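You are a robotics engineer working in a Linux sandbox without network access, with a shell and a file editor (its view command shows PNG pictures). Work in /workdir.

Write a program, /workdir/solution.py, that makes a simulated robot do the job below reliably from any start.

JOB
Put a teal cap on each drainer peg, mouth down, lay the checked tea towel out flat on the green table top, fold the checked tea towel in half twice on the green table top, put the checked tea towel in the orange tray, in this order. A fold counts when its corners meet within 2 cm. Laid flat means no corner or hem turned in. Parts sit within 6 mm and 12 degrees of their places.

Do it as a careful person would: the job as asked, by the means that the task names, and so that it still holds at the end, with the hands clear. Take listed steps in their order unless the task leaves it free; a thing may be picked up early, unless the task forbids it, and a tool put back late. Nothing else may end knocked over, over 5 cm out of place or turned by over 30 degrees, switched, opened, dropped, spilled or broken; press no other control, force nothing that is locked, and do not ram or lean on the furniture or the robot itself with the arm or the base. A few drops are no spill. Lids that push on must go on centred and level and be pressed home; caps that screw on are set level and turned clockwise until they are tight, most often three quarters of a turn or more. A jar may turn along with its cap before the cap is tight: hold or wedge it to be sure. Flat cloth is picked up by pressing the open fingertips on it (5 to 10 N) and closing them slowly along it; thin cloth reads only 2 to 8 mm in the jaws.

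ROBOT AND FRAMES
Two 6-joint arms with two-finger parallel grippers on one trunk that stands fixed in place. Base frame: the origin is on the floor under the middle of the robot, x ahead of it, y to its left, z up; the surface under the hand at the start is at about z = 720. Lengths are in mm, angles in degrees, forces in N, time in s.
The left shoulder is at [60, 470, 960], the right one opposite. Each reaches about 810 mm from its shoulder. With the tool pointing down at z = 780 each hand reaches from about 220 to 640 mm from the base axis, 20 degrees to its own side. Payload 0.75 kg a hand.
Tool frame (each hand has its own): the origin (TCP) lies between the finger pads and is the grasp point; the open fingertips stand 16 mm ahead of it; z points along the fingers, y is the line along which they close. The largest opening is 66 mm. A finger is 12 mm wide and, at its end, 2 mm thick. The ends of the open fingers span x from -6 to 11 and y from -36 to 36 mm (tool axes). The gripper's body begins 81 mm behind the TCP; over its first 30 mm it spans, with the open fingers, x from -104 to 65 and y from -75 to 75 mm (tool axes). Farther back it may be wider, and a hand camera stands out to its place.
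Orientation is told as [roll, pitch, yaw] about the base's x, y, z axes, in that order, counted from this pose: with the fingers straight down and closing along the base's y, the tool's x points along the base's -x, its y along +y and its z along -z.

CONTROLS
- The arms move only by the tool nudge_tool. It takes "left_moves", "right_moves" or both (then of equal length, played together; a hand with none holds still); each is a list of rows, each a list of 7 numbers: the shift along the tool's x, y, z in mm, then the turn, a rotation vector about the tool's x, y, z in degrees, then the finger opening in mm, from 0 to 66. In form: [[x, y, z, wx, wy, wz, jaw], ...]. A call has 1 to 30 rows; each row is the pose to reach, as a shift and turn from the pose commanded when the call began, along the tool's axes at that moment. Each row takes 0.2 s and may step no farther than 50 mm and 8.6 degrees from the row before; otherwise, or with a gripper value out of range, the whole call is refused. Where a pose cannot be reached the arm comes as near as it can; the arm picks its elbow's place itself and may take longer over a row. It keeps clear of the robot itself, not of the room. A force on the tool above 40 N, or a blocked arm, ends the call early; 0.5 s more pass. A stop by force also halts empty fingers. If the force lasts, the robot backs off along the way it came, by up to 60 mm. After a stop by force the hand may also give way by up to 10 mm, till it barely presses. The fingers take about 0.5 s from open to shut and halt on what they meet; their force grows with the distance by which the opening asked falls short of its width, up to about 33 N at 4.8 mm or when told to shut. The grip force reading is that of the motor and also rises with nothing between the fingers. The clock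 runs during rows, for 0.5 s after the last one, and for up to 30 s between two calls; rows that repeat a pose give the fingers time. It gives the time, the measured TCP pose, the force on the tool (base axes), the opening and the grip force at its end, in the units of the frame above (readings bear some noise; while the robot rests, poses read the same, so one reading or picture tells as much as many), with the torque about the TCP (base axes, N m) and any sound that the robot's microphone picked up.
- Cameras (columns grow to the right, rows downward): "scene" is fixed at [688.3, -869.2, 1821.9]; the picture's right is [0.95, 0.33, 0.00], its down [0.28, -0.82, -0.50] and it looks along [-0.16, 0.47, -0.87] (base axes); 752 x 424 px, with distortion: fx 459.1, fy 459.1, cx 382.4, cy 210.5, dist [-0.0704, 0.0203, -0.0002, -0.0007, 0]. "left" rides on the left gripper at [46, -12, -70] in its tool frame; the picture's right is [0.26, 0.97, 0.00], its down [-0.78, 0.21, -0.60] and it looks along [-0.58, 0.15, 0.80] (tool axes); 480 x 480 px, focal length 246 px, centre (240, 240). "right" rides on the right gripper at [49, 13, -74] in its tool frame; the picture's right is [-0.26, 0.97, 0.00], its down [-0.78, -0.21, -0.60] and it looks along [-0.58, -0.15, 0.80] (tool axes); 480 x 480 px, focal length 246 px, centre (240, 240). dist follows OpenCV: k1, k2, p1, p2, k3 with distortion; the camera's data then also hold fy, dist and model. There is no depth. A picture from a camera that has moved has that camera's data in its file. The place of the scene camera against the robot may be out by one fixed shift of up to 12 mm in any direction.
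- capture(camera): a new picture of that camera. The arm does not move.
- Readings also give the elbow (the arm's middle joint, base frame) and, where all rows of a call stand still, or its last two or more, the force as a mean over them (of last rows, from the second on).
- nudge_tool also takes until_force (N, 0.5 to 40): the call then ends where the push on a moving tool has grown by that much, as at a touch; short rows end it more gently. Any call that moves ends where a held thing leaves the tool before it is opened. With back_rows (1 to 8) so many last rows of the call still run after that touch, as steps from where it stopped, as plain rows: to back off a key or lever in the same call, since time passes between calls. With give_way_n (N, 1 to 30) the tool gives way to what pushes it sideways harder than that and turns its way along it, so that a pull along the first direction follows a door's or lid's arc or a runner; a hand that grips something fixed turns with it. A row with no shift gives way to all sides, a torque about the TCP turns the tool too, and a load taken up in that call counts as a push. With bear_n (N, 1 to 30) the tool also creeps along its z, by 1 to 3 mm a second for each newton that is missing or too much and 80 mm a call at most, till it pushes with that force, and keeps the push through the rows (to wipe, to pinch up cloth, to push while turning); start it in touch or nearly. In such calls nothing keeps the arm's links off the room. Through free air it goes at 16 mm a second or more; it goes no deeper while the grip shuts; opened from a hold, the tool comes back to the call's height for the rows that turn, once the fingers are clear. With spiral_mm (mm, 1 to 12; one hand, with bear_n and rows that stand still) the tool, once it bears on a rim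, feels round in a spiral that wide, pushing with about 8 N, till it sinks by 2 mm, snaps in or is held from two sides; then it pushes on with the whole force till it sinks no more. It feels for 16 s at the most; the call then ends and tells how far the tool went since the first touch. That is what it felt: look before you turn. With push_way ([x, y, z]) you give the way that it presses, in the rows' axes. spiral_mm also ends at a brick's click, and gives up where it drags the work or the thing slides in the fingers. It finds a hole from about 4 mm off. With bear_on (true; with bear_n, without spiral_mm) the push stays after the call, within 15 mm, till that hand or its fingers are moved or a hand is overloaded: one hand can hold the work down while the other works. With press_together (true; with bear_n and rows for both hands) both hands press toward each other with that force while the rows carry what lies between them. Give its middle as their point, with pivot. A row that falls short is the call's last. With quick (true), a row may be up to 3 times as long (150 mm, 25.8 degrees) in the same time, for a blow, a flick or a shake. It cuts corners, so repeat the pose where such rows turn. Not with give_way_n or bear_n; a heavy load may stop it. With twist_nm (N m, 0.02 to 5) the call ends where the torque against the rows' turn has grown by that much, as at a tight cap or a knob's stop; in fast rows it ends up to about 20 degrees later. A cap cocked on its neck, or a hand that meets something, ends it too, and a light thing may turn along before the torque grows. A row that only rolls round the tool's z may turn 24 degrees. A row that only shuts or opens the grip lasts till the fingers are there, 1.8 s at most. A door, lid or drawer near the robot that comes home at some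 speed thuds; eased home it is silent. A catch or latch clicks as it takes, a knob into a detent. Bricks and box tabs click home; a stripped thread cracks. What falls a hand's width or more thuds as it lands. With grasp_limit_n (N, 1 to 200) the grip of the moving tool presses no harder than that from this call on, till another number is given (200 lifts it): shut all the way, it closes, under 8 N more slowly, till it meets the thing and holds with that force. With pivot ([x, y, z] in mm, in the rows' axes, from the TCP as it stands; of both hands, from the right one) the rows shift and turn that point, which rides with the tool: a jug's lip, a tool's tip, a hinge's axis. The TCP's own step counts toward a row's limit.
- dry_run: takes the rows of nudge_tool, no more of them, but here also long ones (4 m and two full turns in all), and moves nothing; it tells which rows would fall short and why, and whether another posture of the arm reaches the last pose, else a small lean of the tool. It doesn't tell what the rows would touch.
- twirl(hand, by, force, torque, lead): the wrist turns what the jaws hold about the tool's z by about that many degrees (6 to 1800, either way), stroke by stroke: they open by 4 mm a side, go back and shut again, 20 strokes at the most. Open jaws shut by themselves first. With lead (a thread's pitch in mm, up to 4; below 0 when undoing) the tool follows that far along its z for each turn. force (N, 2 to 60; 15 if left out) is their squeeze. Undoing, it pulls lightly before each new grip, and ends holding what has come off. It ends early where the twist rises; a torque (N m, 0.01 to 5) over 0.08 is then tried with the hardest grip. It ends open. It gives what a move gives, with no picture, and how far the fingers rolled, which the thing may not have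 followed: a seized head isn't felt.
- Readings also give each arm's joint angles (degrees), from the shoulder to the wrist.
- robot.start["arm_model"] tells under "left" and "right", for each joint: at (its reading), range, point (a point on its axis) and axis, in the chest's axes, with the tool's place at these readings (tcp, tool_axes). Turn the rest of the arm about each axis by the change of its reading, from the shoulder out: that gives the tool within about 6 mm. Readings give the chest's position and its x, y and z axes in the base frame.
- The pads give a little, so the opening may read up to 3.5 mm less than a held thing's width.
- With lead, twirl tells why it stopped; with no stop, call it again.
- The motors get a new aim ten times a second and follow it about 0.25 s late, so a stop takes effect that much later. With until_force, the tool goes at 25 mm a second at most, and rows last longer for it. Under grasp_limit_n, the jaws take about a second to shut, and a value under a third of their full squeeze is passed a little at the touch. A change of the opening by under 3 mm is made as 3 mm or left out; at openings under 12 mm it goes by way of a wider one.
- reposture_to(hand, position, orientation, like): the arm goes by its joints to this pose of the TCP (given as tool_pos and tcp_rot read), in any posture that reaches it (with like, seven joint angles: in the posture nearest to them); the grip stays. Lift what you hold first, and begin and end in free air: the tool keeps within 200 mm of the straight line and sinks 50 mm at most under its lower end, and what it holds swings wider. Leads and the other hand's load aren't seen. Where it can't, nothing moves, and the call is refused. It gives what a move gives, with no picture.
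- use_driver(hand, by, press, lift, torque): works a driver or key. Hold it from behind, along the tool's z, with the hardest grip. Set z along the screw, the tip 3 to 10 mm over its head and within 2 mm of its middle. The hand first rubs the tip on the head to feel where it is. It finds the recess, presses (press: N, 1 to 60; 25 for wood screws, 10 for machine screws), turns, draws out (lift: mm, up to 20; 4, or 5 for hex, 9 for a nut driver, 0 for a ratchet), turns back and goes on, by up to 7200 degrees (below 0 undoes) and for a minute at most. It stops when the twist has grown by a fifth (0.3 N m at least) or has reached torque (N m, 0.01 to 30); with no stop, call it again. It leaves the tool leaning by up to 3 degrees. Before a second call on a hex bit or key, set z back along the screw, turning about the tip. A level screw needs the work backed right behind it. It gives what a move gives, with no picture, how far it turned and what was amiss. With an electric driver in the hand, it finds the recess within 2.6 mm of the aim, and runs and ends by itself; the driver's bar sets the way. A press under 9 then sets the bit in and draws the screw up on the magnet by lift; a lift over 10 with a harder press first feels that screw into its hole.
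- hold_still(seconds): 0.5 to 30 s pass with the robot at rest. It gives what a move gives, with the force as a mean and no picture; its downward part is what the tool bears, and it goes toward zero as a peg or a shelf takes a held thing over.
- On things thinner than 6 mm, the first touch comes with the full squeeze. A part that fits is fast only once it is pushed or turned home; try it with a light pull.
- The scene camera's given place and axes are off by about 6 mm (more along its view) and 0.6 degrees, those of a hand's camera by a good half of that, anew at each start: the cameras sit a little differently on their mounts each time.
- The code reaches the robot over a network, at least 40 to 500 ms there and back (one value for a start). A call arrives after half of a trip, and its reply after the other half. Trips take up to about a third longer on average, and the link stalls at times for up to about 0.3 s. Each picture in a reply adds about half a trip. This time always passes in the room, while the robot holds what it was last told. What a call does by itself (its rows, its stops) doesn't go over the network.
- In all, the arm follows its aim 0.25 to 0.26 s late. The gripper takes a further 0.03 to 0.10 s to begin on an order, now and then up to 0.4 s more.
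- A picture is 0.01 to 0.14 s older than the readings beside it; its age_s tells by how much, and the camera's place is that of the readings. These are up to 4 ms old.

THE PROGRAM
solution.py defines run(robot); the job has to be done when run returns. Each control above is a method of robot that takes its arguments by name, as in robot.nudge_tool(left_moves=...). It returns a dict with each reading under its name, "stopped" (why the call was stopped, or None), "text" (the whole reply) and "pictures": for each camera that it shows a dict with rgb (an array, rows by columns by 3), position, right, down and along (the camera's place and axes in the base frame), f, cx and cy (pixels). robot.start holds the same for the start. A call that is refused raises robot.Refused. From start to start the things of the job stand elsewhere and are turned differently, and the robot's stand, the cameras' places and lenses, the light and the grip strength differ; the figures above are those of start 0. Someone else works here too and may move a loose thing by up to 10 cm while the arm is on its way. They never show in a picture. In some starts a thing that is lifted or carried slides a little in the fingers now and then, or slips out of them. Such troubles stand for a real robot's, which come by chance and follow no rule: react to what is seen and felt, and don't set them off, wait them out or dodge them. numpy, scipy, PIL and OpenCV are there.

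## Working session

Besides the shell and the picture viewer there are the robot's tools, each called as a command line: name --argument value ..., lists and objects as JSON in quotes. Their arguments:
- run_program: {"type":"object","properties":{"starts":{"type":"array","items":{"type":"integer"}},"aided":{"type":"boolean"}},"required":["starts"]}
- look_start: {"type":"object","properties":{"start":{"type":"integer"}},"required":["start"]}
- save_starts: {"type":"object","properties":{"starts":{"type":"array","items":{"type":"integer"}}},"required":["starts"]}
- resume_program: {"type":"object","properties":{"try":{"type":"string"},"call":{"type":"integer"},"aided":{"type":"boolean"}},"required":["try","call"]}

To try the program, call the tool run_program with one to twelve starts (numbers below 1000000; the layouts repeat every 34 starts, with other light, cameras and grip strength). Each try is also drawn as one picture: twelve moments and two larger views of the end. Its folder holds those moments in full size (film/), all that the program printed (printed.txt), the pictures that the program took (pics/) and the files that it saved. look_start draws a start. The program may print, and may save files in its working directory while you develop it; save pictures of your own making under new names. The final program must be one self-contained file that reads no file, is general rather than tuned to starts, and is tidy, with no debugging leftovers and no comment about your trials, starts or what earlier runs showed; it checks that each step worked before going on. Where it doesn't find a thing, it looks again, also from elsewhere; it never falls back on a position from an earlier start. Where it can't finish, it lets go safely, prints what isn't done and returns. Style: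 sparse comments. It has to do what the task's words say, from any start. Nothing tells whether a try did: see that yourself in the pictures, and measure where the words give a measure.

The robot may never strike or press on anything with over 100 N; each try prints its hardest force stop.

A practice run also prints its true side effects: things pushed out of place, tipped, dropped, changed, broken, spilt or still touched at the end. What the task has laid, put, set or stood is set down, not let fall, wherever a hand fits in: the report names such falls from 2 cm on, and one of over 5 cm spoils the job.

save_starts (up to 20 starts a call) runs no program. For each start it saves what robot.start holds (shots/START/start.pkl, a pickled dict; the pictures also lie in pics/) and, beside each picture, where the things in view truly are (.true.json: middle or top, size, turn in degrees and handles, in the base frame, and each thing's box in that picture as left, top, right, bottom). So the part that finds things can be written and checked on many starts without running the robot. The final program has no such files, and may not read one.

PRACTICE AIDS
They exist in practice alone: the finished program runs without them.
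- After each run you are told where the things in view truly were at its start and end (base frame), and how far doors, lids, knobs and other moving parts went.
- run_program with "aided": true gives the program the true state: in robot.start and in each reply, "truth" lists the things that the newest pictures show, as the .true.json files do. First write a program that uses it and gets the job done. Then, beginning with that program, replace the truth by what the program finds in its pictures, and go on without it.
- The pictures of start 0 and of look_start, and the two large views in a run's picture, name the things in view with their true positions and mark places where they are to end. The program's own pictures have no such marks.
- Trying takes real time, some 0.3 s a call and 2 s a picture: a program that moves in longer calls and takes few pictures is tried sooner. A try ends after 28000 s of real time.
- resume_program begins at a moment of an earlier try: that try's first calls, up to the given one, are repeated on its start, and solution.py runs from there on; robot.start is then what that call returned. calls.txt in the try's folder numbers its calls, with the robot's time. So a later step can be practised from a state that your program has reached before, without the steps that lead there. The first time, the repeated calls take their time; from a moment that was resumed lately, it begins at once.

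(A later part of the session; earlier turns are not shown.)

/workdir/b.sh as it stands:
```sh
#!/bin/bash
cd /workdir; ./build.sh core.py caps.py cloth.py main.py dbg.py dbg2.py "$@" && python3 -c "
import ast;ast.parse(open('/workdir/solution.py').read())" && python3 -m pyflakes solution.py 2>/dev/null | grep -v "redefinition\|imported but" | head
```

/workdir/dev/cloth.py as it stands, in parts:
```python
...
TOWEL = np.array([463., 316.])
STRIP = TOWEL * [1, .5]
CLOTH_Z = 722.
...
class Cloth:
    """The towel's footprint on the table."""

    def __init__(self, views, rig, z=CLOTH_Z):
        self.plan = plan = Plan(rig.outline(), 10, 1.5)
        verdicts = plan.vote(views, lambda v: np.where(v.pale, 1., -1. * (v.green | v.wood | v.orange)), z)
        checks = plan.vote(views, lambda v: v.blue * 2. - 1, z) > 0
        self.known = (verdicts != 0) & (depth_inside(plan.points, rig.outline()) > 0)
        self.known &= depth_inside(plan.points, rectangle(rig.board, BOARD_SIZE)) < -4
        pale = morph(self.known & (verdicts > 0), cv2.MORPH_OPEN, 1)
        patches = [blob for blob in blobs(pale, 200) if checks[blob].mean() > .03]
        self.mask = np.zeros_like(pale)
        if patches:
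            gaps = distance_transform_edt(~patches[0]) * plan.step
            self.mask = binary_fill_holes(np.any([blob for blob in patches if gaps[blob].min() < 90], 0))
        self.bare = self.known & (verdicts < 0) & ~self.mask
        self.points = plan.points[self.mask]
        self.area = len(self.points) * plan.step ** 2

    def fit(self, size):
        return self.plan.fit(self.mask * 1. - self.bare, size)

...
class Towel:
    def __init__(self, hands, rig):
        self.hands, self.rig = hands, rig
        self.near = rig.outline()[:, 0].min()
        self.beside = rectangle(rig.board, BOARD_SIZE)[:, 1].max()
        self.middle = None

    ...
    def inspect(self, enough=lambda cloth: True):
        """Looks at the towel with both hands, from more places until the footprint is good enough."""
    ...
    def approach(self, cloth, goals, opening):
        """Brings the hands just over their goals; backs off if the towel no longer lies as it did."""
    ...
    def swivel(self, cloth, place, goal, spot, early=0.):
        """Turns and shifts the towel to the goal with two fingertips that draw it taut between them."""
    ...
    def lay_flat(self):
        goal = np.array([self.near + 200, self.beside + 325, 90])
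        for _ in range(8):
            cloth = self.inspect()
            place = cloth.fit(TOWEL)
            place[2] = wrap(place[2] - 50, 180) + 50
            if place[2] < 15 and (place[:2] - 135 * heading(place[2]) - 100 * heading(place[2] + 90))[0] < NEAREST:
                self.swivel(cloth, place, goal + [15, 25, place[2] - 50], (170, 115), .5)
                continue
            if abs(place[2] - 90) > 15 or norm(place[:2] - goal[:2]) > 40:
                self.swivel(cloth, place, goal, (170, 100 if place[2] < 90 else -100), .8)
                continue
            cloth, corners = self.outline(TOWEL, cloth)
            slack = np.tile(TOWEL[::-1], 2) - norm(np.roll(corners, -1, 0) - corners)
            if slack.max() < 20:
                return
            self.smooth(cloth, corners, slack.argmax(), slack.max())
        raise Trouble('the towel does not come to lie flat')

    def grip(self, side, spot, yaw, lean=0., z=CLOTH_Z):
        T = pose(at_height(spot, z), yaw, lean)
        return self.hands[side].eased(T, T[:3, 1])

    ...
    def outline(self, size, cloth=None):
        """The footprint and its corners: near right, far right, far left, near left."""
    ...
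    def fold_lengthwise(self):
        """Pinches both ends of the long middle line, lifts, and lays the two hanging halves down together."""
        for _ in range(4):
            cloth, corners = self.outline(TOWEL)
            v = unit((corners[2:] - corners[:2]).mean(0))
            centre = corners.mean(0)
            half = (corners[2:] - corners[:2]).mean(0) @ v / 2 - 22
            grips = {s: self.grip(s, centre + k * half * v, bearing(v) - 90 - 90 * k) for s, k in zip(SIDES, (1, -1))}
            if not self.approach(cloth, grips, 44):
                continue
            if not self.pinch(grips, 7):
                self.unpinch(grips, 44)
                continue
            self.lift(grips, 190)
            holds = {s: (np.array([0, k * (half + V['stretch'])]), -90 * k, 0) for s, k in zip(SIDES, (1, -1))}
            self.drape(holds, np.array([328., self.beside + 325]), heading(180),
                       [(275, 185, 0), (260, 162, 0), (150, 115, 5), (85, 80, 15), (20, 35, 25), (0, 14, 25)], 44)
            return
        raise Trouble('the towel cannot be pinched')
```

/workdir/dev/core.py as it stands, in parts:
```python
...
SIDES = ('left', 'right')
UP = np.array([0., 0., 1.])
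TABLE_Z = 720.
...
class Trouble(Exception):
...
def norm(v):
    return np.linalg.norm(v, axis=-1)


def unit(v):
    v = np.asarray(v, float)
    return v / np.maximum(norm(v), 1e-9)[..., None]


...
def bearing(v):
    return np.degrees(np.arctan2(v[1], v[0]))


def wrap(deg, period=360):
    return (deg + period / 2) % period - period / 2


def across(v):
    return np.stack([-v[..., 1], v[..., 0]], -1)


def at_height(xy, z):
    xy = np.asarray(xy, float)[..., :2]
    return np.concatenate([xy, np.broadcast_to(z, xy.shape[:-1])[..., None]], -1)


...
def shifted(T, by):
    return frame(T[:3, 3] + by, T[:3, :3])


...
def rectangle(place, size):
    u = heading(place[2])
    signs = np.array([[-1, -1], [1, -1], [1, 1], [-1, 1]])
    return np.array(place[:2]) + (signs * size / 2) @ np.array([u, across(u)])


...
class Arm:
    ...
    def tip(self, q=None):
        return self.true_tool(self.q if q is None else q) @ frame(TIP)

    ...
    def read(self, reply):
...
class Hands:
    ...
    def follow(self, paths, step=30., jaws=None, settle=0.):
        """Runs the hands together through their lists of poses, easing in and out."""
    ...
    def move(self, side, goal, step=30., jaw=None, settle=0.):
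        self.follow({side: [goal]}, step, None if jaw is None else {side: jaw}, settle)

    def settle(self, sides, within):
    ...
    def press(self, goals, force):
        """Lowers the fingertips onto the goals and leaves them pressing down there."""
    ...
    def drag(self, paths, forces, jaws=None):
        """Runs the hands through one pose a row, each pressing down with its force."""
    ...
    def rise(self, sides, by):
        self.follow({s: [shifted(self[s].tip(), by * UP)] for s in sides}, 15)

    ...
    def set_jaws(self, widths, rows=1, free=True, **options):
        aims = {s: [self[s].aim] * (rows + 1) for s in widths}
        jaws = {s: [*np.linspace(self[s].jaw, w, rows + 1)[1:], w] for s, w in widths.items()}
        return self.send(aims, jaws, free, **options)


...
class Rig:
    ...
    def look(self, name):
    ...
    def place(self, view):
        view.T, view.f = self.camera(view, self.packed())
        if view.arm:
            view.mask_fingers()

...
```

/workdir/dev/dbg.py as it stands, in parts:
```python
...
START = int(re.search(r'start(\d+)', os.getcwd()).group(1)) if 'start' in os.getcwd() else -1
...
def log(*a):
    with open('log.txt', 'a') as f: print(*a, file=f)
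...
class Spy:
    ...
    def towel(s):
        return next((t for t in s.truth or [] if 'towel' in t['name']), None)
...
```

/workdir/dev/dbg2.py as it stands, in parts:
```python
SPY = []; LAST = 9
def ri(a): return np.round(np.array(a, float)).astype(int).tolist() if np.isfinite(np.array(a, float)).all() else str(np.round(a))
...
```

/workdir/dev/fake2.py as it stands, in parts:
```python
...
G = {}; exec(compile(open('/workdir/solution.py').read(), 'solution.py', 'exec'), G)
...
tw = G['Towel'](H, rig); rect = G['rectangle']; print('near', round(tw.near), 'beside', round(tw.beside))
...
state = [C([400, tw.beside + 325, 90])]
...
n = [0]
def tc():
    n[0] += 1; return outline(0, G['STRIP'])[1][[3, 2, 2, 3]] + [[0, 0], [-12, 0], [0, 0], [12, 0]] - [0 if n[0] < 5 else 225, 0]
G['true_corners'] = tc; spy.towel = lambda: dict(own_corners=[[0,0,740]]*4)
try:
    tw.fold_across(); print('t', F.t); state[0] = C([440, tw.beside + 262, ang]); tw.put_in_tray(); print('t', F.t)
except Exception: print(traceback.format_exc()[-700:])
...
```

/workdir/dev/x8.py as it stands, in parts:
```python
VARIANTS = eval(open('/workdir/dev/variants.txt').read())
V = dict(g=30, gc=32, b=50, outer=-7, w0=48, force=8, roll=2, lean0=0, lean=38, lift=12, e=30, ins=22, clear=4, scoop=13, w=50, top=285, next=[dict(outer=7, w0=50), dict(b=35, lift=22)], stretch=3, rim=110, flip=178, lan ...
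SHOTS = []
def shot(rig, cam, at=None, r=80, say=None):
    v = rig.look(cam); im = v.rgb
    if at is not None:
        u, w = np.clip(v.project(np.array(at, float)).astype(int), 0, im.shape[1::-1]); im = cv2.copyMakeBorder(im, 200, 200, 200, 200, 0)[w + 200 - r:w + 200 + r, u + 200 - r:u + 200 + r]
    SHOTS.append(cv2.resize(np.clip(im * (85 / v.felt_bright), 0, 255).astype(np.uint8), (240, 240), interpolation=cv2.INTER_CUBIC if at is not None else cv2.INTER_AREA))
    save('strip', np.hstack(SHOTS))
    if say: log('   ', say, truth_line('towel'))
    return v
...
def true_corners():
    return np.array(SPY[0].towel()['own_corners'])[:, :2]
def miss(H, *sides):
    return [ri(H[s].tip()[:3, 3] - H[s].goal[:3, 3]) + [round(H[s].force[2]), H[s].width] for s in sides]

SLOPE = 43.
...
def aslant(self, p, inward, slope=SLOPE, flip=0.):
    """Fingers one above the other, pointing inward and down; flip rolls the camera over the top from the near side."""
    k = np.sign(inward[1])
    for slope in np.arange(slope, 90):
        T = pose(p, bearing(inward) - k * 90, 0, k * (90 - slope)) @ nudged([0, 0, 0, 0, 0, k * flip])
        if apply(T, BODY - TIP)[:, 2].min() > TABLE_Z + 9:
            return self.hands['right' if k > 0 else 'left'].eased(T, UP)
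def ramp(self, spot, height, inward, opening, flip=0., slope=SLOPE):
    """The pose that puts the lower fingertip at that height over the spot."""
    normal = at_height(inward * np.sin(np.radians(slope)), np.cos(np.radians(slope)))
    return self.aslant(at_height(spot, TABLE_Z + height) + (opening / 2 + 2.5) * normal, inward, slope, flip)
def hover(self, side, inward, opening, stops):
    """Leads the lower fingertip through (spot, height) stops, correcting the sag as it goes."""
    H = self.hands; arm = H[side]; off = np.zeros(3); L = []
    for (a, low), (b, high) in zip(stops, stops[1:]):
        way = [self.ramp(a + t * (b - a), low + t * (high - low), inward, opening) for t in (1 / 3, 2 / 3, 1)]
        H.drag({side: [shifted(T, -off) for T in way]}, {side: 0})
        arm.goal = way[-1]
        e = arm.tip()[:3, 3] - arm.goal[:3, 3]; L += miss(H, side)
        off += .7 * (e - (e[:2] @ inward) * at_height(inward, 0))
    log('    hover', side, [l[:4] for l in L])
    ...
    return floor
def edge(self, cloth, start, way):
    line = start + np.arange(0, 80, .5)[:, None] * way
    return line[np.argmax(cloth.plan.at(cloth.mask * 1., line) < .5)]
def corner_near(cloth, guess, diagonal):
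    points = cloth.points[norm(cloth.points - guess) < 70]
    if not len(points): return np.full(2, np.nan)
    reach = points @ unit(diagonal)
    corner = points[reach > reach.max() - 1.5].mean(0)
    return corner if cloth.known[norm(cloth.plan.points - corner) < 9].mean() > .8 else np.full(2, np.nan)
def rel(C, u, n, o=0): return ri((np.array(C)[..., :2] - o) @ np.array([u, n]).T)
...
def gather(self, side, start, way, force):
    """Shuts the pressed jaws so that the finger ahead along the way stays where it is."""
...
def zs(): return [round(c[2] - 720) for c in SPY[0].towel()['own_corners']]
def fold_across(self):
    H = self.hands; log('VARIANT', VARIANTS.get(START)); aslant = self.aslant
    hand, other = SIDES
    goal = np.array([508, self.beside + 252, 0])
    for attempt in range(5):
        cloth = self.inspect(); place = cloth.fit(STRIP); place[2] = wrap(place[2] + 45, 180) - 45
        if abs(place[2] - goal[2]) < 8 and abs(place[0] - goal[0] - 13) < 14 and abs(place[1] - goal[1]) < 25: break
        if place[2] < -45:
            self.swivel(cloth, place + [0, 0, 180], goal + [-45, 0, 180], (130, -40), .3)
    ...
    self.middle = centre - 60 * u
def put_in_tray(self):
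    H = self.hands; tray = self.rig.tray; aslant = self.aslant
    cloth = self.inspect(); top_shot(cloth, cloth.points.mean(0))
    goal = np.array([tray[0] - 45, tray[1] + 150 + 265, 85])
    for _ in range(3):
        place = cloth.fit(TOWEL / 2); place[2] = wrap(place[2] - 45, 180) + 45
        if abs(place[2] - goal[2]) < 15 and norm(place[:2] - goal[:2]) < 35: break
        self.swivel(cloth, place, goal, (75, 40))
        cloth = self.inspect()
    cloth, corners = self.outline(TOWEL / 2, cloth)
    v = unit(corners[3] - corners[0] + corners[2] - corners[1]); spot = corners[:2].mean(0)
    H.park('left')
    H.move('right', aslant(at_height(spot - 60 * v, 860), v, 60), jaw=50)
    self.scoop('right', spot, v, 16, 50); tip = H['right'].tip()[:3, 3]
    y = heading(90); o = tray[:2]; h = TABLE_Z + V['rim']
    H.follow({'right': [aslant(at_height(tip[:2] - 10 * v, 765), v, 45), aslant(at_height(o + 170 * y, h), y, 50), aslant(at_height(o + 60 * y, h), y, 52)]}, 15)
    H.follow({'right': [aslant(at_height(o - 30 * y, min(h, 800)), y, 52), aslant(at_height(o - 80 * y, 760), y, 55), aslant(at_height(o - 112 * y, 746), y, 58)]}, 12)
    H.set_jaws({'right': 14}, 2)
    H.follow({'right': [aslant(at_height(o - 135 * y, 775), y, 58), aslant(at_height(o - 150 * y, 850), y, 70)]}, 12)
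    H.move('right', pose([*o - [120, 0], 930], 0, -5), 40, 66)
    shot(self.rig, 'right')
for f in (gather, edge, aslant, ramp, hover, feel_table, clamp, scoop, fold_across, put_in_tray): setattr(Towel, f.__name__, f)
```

View /workdir/v/m.png

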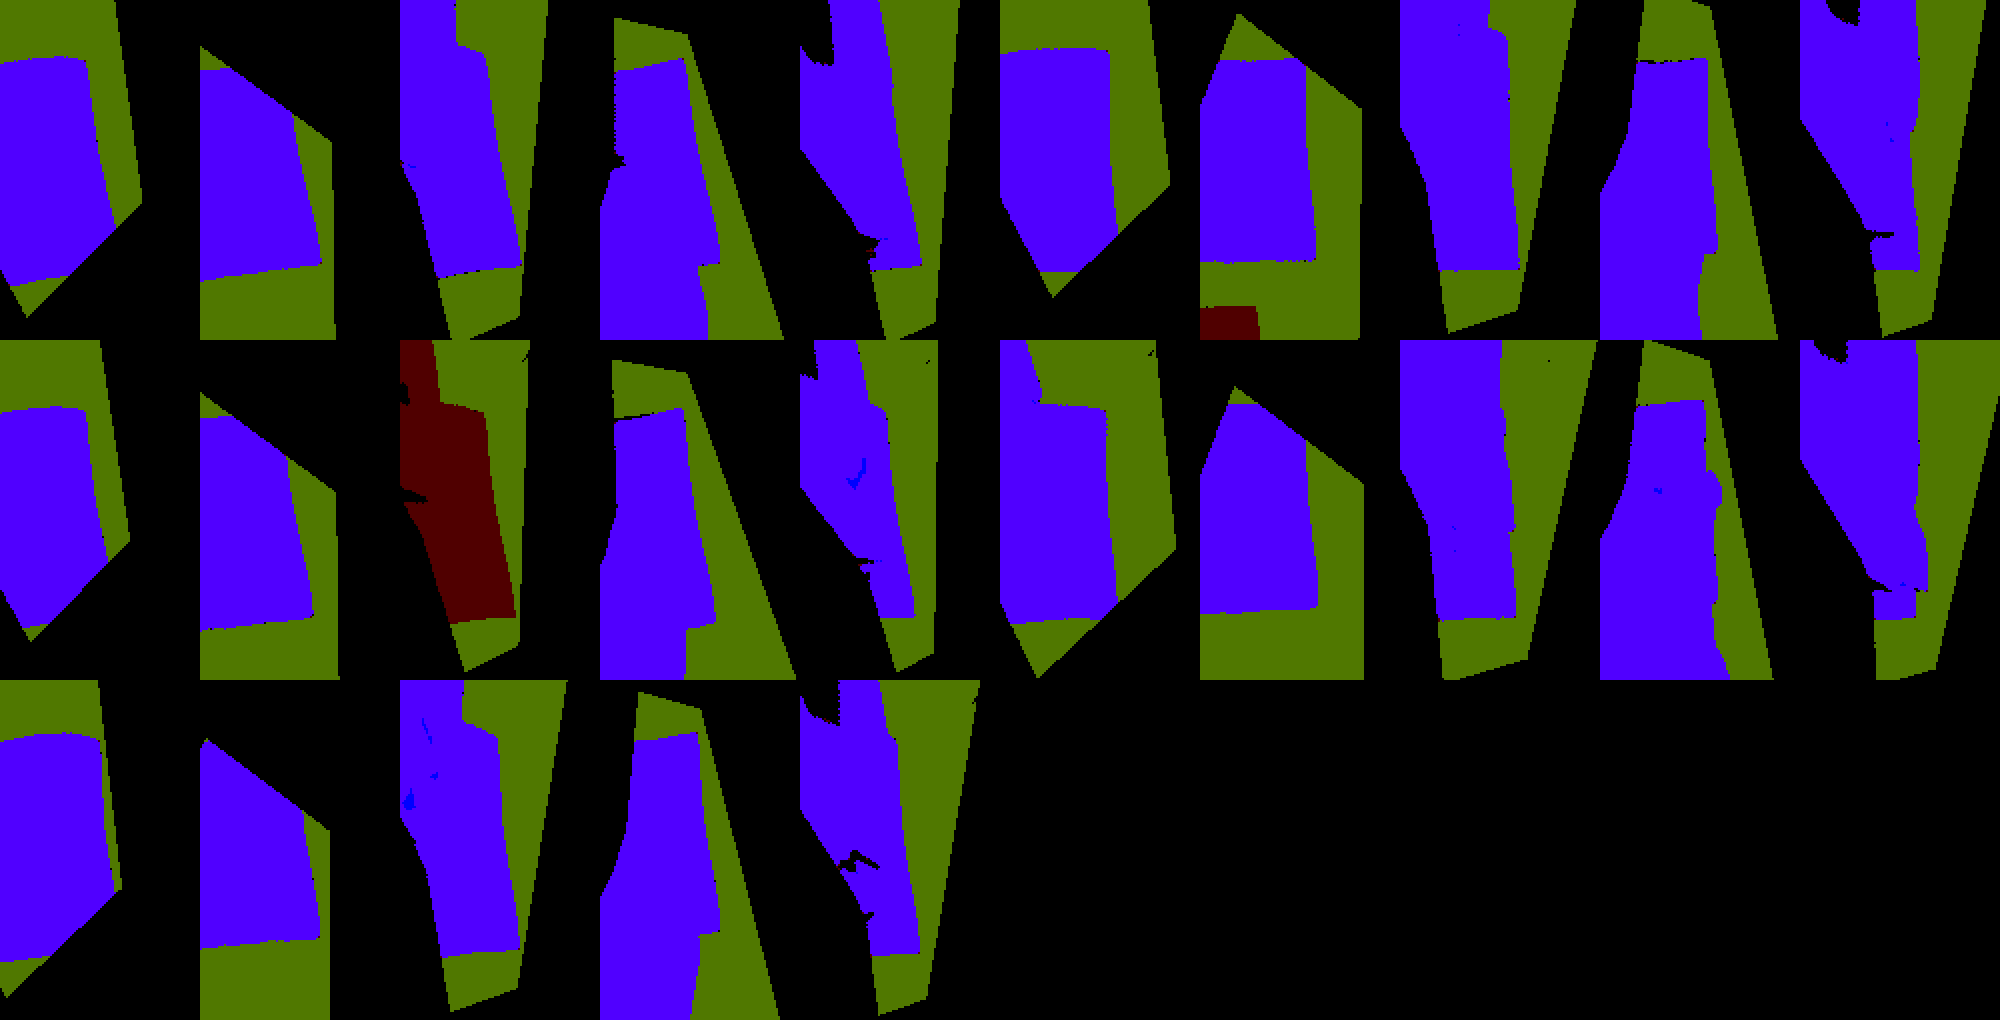

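```bash
cd /workdir && python3 - <<'E'
s=open('/workdir/dev/cloth.py').read()
s=s.replace("def __init__(self, views, rig, z=CLOTH_Z):","def __init__(self, views, rig, z=CLOTH_Z, checked=.03):").replace("if checks[blob].mean() > .03]","if checks[blob].mean() >= checked]").replace("half + V['stretch']","half + 3")
open('/workdir/dev/cloth.py','w').write(s)
s=open('/workdir/dev/x8.py').read()
a=s.index("V = dict("); b=s.index("\n",a)
s=s[:a]+"V = dict(a=28, w0=48, force=7, g=30, gc=32, depth=14, low=2, slope=43, scoop=13, w=44, top=285, next=[dict(low=0, slope=36), dict(g=45)], rim=110, flip=178, land=10, back=5, twice=0); V.update(VARIANTS.get(START, {}))"+s[b:]
s=s.replace("cloth.known[norm(cloth.plan.points - corner) < 9].mean() > .8","cloth.known[norm(cloth.plan.points - corner) < 5].mean() > .9")
a=s.index("def hover"); b=s.index("def edge")
s=s[:a]+'''def hover(self, side, inward, opening, stops, slope=SLOPE):
    """Leads the lower fingertip through (spot, height) stops, correcting the sag as it goes."""
    H = self.hands; arm = H[side]; off = np.zeros(3); L = []
    for (a, low), (b, high) in zip(stops, stops[1:]):
        way = [self.ramp(a + t * (b - a), low + t * (high - low), inward, opening, 0, slope) for t in (1 / 3, 2 / 3, 1)]
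        H.drag({side: [shifted(T, -off) for T in way]}, {side: 0})
        arm.goal = way[-1]
        e = arm.tip()[:3, 3] - arm.goal[:3, 3]; L += miss(H, side)
        off += .7 * (e - (e[:2] @ inward) * at_height(inward, 0))
    log('    hover', side, [l[:4] for l in L])
def feel_table(self, side, spot, inward, opening, slope=SLOPE):
    H = self.hands; arm = H[side]
    H.follow({side: [self.ramp(spot - 22 * inward, 60, inward, opening), self.ramp(spot, 9, inward, opening, 0, slope)]}, jaws={side: opening}, settle=2)
    H.press({side: self.ramp(spot, 0, inward, opening, 0, slope)}, 2)
    floor = arm.tip()[2, 3] - arm.goal[2, 3]; log('    floor', side, miss(H, side))
    H.move(side, self.ramp(spot, floor + 9, inward, opening, 0, slope), 4)
    return floor
def clamp(self, side, spot, height, inward, slope=SLOPE):
    """Shuts the jaws while the lower finger rises a little over its spot."""
    H = self.hands; arm = H[side]; t = np.linspace(0, 1, 7)[1:]; w = arm.jaw
    path = [self.ramp(spot, height + 6 * s, inward, w * (1 - s), 0, slope + s * (SLOPE - slope)) for s in t]
    H.drag({side: path}, {side: 0}, {side: list(w * (1 - t))})
    arm.goal = path[-1]
    H.set_jaws({side: 0}, 1, free=False, grasp_limit_n=200); arm.jaw = 0
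    log('    clamp', side, miss(H, side))
def scoop(self, side, spot, inward, depth, opening, low=1, slope=SLOPE):
    floor = self.feel_table(side, spot - 28 * inward, inward, opening, slope)
    if side == 'left': shot(self.rig, side, [*spot, 725], 90)
    self.hover(side, inward, opening, [(spot + d * inward, floor + h) for d, h in ((-28, 9), (-14, low + 3), (-4, low + 1), (depth / 2, low), (depth, low))], slope)
    shot(self.rig, side, [*spot, 725], 90)
    self.clamp(side, spot + depth * inward, floor + low, inward, slope)
    return floor
'''+s[b:]
a=s.index("def fold_across"); b=s.index("def put_in_tray")
s=s[:a]+'''def curl(self):
    H = self.hands; log('VARIANT', VARIANTS.get(START))
    for a in np.atleast_1d(V['a']):
        cloth, corners = self.outline(TOWEL); w0 = V['w0']
        along, inward = unit(corners[0] - corners[3]), unit(corners[2] - corners[3]); inward = across(along); W = at_height(inward, 0)
        hem = self.edge(cloth, corners[3] + a * along + 40 * inward, -inward)
        start = self.grip('left', hem + (w0 / 2 - 8) * inward, bearing(along))
        self.approach(cloth, {'left': start}, w0)
        self.gather('left', start, W, V['force']); m = miss(H, 'left')
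        shot(self.rig, 'left', [*hem + (w0 - 8) * inward, 725], 110)
        jaws = np.linspace(0, w0, 9)[1:]
        H.drag({'left': [shifted(start, (w0 - j) / 2 * W) for j in jaws]}, {'left': 2}, {'left': list(jaws)})
        H.rise(['left'], 45); shot(self.rig, 'left', [*hem, 725], 100)
        C = np.array(SPY[0].towel()['own_corners']); k = norm(C[:, :2] - corners[3]).argmin()
        log('  curl', m, 'hem x', ri(hem), 'corner moved', rel(C[k] , along, inward, corners[3] - self.rig.board[:2] + SPY[0].board), 'z', ri(C[k, 2] - 720))
old_fold = Towel.fold_lengthwise
def fold_lengthwise(self):
    self.curl(); old_fold(self)
def close_up(self, side, z=CLOTH_Z): return Cloth([self.rig.look(side)], self.rig, z, 0)
def fold_across(self):
    H = self.hands; aslant = self.aslant
    hand, other = SIDES
    goal = np.array([508, self.beside + 252, 0])
    for attempt in range(5):
        cloth = self.inspect(); place = cloth.fit(STRIP); place[2] = wrap(place[2] + 45, 180) - 45
        if abs(place[2] - goal[2]) < 8 and abs(place[0] - goal[0] - 10) < 18 and abs(place[1] - goal[1]) < 25: break
        if place[2] < -45:
            self.swivel(cloth, place + [0, 0, 180], goal + [-45, 0, 180], (130, -40), .3)
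        else:
            self.swivel(cloth, place, goal + [10, 0, 0], (130, 40))
    floor = {}
    for attempt in range(3):
        if attempt: V.update(V['next'][attempt - 1]); cloth = None
        cloth, corners = self.outline(STRIP, cloth); C0 = true_corners(); g = V['g']
        u = unit(corners[1] - corners[0] + corners[2] - corners[3]); v = n = across(u)
        i = np.argsort(C0 @ u); off = self.rig.board[:2] - SPY[0].board
        rough = dict(zip(SIDES, corners[[3, 0]]))
        H.follow({s: [aslant(at_height(rough[s] + 55 * u + j * 55 * v, 850), -j * v, 60)] for s, j in zip(SIDES, (1, -1))}, jaws={'left': 66, 'right': 66})
        hems, tube = self.close_up(hand, 725), self.close_up(other, 727)
        corner, bend = corner_near(hems, rough[hand], n - u), corner_near(tube, rough[other], -n - u)
        log('  TRY', attempt, 'near', rel(corner, u, n, C0[i[0]] + off), 'bend', rel(bend, u, n, corner), rel(C0[i[1]] - C0[i[0]], u, n), 'z', np.array(zs())[i[:2]])
        if not np.isfinite(corner).all(): corner = C0[i[0]] + off
        if not np.isfinite(bend).all(): bend = corner + 10 * u - 157 * n
        hem = self.edge(hems, corner + g * u - 40 * n, n)
        floor[hand] = f = self.scoop(hand, hem, -n, V['depth'], V['w'], V['low'], V['slope']); spot = hem - V['depth'] * n
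        held = H[hand].tip(); shot(self.rig, hand, held[:3, 3], 120); C = true_corners(); Z = np.array(zs())[i[:2]]
        log('    one', rel(C[i[:2]], u, n, corner - off), 'tip', rel(H[hand].tip()[:2, 3], u, n, corner), 'hem', rel(hem, u, n, corner), 'z', Z, H[hand].width)
        H.move(hand, shifted(held, 25 * UP), 10); shot(self.rig, hand)
        Z = np.array(zs())[i[:2]]; log('    lifted', Z)
        if Z.min() > 20: break
        H.move(hand, held, 10)
        H.drag({hand: [self.ramp(spot, f + 5, -n, w) for w in (5, 10, 15)]}, {hand: 0}, {hand: [5, 10, 15]})
        H.follow({hand: [self.ramp(spot + 30 * n, f + 8, -n, 15), self.ramp(spot + 60 * n, 90, -n, 15)]}, 12)
    else:
        raise Trouble('no scoop')
    H.move(hand, held, 10)
    for deeper in (0, 5, 8):
        crease = self.edge(self.close_up(other, 727), bend + V['gc'] * u + 40 * n, -n)
        floor[other] = self.scoop(other, crease, n, V['scoop'] + deeper, 44)
        log('    crease', rel(crease, u, n, bend), H[other].width)
        if H[other].width > 1: break
        H.move(other, aslant(at_height(bend + 45 * u - 45 * n, 850), n, 60), 20, 44)
    tips = {s: H[s].tip()[:2, 3] for s in SIDES}; log('    span', ri(norm(tips[hand] - tips[other])))
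    tips[hand] = held[:2, 3]; tips[other] = tips[other] + 8 * n
    def both(way, u=u):
        return {s: [aslant(at_height(tips[s] + a * u, TABLE_Z + h), -j * across(u), slope, min(flip, 170 + 8 * (j > 0))) for a, h, flip, slope in way] for s, j in zip(SIDES, (1, -1))}
    H.follow(both([(0, 50, 0, 38)]), 12)
    log('    up', [H[s].width for s in SIDES])
    pull = 292 - min(p[0] for p in tips.values())
    H.follow(both([(max(pull, 0) + 8, 130, 45, 22), (pull, V['top'], 85, 15)]), 20)
    s = pull + 463 - g - V['top'] + 80; c = s - 231; r = 231 - g - 7
    H.follow(both([(c + 10, r + 6, 100, 15), (c + r * .5, r * .87, 125, 25), (c + r * .75, r * .62, 155, 30)]), 20)
    views = [shot(self.rig, j) for j in SIDES]; C = true_corners()
    guess = corner + (g + s) * u
    far = corner_near(Cloth(views, self.rig, 723, 0), guess, u + n); end = corner_near(Cloth(views, self.rig, 727, 0), guess - 157 * n, u - n)
    true = C[i[3]] + off
    log('    far', ri(far), 'err', rel(far, u, n, true), 'guess err', rel(guess, u, n, true), 'end', rel(end, u, n, far))
    if not norm(far - true) < 15: far = true
    if not norm(end - far + 152 * n + 8 * u) < 25: end = far - 152 * n - 8 * u
    a, b = unit(bend - corner), unit(end - far)
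    M = np.outer(b, a) - np.outer(across(b), across(a))
    tips = {s: far + M @ (p - corner) for s, p in tips.items()}; u = -M @ u; v = across(u); tips = {s: p - V['back'] * u for s, p in tips.items()}
    H.follow(both([(-12, 70, V['flip'], 35), (0, 32, V['flip'], 40)], u), 12)
    view = shot(self.rig, hand); fine = corner_near(Cloth([view], self.rig, 722.5, 0), far, u + v); true = true_corners()[i[3]] + off
    log('    pre', rel(true_corners()[i], u, v, true - off), np.array(zs())[i], 'turn', round(bearing(u) - bearing(n) + 90), 'fine', rel(fine, u, v, true), 'was', rel(far, u, v, true))
    if norm(fine - far) < 15: tips = {s: p + fine - far for s, p in tips.items()}
    tips[other] = tips[other] - 3 * v
    def down(s, j, w=0, out=0, up=0): return self.ramp(tips[s] + j * out * v, floor[s] + V['land'] + up + (10 if s == other else 0), -j * v, w, 170 + 8 * (j > 0), 38 if s == other else 42)
    H.follow({s: [down(s, j)] for s, j in zip(SIDES, (1, -1))}, 8); H.settle([hand], 1.2)
    shot(self.rig, hand); log('    down', rel(true_corners()[i], u, v, true - off), np.array(zs())[i], miss(H, *SIDES))
    jaws = [5, 10, 15]
    H.drag({s: [down(s, j, w) for w in jaws] for s, j in zip(SIDES, (1, -1))}, dict.fromkeys(SIDES, 0), {s: jaws for s in SIDES})
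    for s, j in zip(SIDES, (1, -1)): H[s].goal = down(s, j, 15)
    m = miss(H, *SIDES)
    H.follow({s: [down(s, j, 15, 25, 4), down(s, j, 15, 50, 60)] for s, j in zip(SIDES, (1, -1))}, 10)
    shot(self.rig, hand); log('    LAID', rel(true_corners()[i], u, v, true - off), np.array(zs())[i], m)
    centre = (tips['left'] + tips['right']) / 2
    H.follow({s: [aslant(at_height(centre + j * 150 * v, 900), -j * v, slope, f) for f, slope in ((150, 40), (100, 60), (50, 70), (0, 70))] for s, j in zip(SIDES, (1, -1))})
    self.middle = centre - 60 * u
'''+s[b:]
s=s.replace("for f in (gather, edge,","for f in (curl, close_up, fold_lengthwise, gather, edge,")
open('/workdir/dev/x9.py','w').write(s)
s=open('/workdir/dev/cloth.py').read()
s=s.replace("goal = np.array([self.near + 200, self.beside + 325, 90])","goal = np.array([455., self.beside + 325, 90])")
s=s.replace("if abs(place[2] - 90) > 15 or norm(place[:2] - goal[:2]) > 40:","if abs(place[2] - 90) > 15 or norm(place[:2] - goal[:2]) > 40 or rectangle(place, TOWEL)[1, 0] < 275:")
open('/workdir/dev/cloth.py','w').write(s)
E
grep -h "inspect flat" runs/033_start*/log.txt | cut -c1-90 | head -40; python3 - <<'E'
import numpy as np
def heading(d): return np.array([np.cos(np.radians(d)),np.sin(np.radians(d))])
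u=heading(90); s=np.array([[-1,-1],[1,-1],[1,1],[-1,1]]); print((s*np.array([463,316])/2)@np.array([u,[-u[1],u[0]]]))
E
```

```text
24 inspect flat [420, 238] top 5 [311, 316, 439, 463, 545, 551]
37 inspect flat [421, 140] top 6 [312, 317, 460, 446, 571, 531]
51 inspect flat [414, 120] top 7 [314, 314, 461, 459, 572, 542]
55 inspect flat [414, 120] top 7 [314, 314, 461, 459, 572, 542]
24 inspect flat [449, 201] top 4 [315, 317, 454, 428, 564, 519]
40 inspect flat [468, 74] top 3 [313, 316, 462, 454, 565, 546]
44 inspect flat [468, 74] top 3 [313, 316, 462, 454, 565, 546]
24 inspect flat [493, 166] top 3 [316, 316, 462, 462, 570, 550]
37 inspect flat [460, 68] top 3 [312, 316, 463, 459, 567, 549]
41 inspect flat [460, 68] top 3 [312, 316, 463, 459, 567, 549]
24 inspect flat [464, 190] top 3 [316, 316, 462, 462, 570, 550]
37 inspect flat [414, 120] top 3 [312, 315, 460, 455, 563, 546]
41 inspect flat [414, 120] top 3 [312, 315, 460, 455, 563, 546]
24 inspect flat [410, 263] top 5 [296, 317, 422, 460, 528, 543]
37 inspect flat [418, 152] top 9 [314, 317, 456, 441, 569, 526]
51 inspect flat [408, 124] top 8 [313, 315, 458, 455, 568, 540]
55 inspect flat [408, 124] top 8 [313, 315, 458, 455, 568, 540]
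24 inspect flat [446, 198] top 3 [317, 316, 463, 463, 570, 551]
37 inspect flat [419, 117] top 3 [313, 315, 460, 455, 563, 547]
41 inspect flat [419, 117] top 3 [313, 315, 460, 455, 563, 547]
24 inspect flat [392, 227] top 5 [317, 317, 403, 460, 514, 549]
38 inspect flat [422, 149] top 6 [308, 317, 462, 432, 570, 517]
51 inspect flat [410, 124] top 5 [315, 317, 462, 458, 571, 545]
55 inspect flat [410, 124] top 5 [315, 317, 462, 458, 571, 545]
27 inspect flat [498, 167] top 3 [316, 316, 463, 464, 570, 551]
41 inspect flat [463, 70] top 3 [313, 315, 463, 459, 567, 549]
45 inspect flat [463, 70] top 3 [313, 315, 463, 459, 567, 549]
24 inspect flat [458, 210] top 5 [291, 317, 416, 459, 521, 541]
37 inspect flat [467, 72] top 5 [313, 314, 461, 456, 565, 546]
41 inspect flat [467, 72] top 5 [313, 314, 461, 456, 565, 546]
24 inspect flat [392, 221] top 5 [317, 316, 408, 455, 520, 545]
39 inspect flat [421, 150] top 5 [303, 315, 463, 426, 569, 508]
53 inspect flat [409, 120] top 4 [314, 316, 462, 461, 570, 547]
57 inspect flat [409, 120] top 4 [314, 316, 462, 461, 570, 547]
24 inspect flat [455, 214] top 3 [316, 316, 463, 463, 570, 551]
37 inspect flat [408, 121] top 3 [314, 316, 462, 463, 570, 550]
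41 inspect flat [408, 121] top 3 [314, 316, 462, 463, 570, 550]
24 inspect flat [441, 197] top 3 [316, 316, 463, 463, 570, 551]
37 inspect flat [412, 119] top 4 [314, 316, 462, 457, 566, 548]
41 inspect flat [412, 119] top 4 [314, 316, 462, 457, 566, 548]
[[ 158.  -231.5]
 [ 158.   231.5]
 [-158.   231.5]
 [-158.  -231.5]]
```

```bash
cd /workdir && sed -i 's/rectangle(place, TOWEL)\[1, 0\] < 275/rectangle(place, TOWEL)[2, 0] < NEAREST/; s/goal = np.array(\[455., self.beside/goal = np.array([450., self.beside/' dev/cloth.py && cat > dev/variants.txt <<'E'
{1:dict(), 2:dict(a=15), 3:dict(a=40, g=36), 4:dict(w0=40), 5:dict(w0=58), 6:dict(slope=36, next=[dict(low=0), dict(g=45)]), 7:dict(a=(45, 18)), 8:dict(a=20, w0=40, slope=36, next=[dict(low=0), dict(g=45)]),
 9:dict(a=55, g=40, next=[dict(g=55), dict(low=0, slope=36)]), 10:dict(low=1, depth=17), 11:dict(a=33, w0=54, slope=36, next=[dict(low=0), dict(g=45)]), 15:dict(a=22, force=10, w0=44)}
E
./b.sh x9.py; python3 - <<'E'
s=open('/workdir/dev/fake2.py').read()
s=s.replace("    tw.fold_across();","    state[0] = C([450, tw.beside + 325, 90]); G['Cloth'].points = 0; tw.curl(); state[0] = C([400, tw.beside + 325, 90]); tw.fold_across();").replace("[[0,0,740]]*4","[[0,0,745]]*4").replace("[0 if n[0] < 5 else 225, 0]","[0 if n[0] < 3 else 225, 0]")
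open('/workdir/dev/fake2.py','w').write(s)
E
for a in "032_start9 14" "032_start1 3" "032_start6 14" "027_start6 8"; do python3 dev/fake2.py $a 2>&1 | tail -6; done
```

```text
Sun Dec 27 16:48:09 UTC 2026
fast joint left [ 37.  11. 128.  53.  28.  -2.] [ 36.  14. 131.  76.  27. -25.]
fast joint left [ 36.  14. 131.  76.  27. -25.] [ 35.  19. 133.  97.  31. -48.]
t 124.79999999999998
t 181.40000000000003
left [ 11.  -9.  48.  -2.  23. -71.] [ 55.  65. 141. 126.  86. 142.]
right [ -14.   12.   45.  -11.   28. -107.] [ 60.  67. 120. 109.  93. 163.]
fast joint right [ 46.  21. 110.  49.  30.  12.] [ 46.  24. 114.  71.  26. -10.]
fast joint right [ 46.  24. 114.  71.  26. -10.] [ 46.  27. 117.  97.  27. -36.]
t 127.89999999999996
t 186.2
left [ 10.  -9.  49.   1.  22. -67.] [ 55.  65. 137. 102.  87. 152.]
right [ -17.   10.   47.  -10.   26. -108.] [ 59.  66. 121. 136.  92. 140.]
fast joint left [ 43.  15. 120.  48.  28.   6.] [ 42.  18. 123.  72.  25. -17.]
fast joint left [ 42.  18. 123.  72.  25. -17.] [ 43.  22. 126.  97.  27. -42.]
t 123.99999999999999
t 180.10000000000002
left [ 10.  -8.  46.  -0.  25. -77.] [ 57.  66. 130. 130.  93. 147.]
right [ -17.    8.   46.  -11.   29. -114.] [ 58.  67. 125. 101.  94. 149.]
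near 258 beside -249
t 123.99999999999997
t 182.29999999999998
left [ 10.  -8.  46.  -0.  26. -73.] [ 57.  66. 130. 117.  93. 151.]
right [ -17.    5.   45.  -11.   29. -115.] [ 59.  67. 128. 114.  94. 144.]
```

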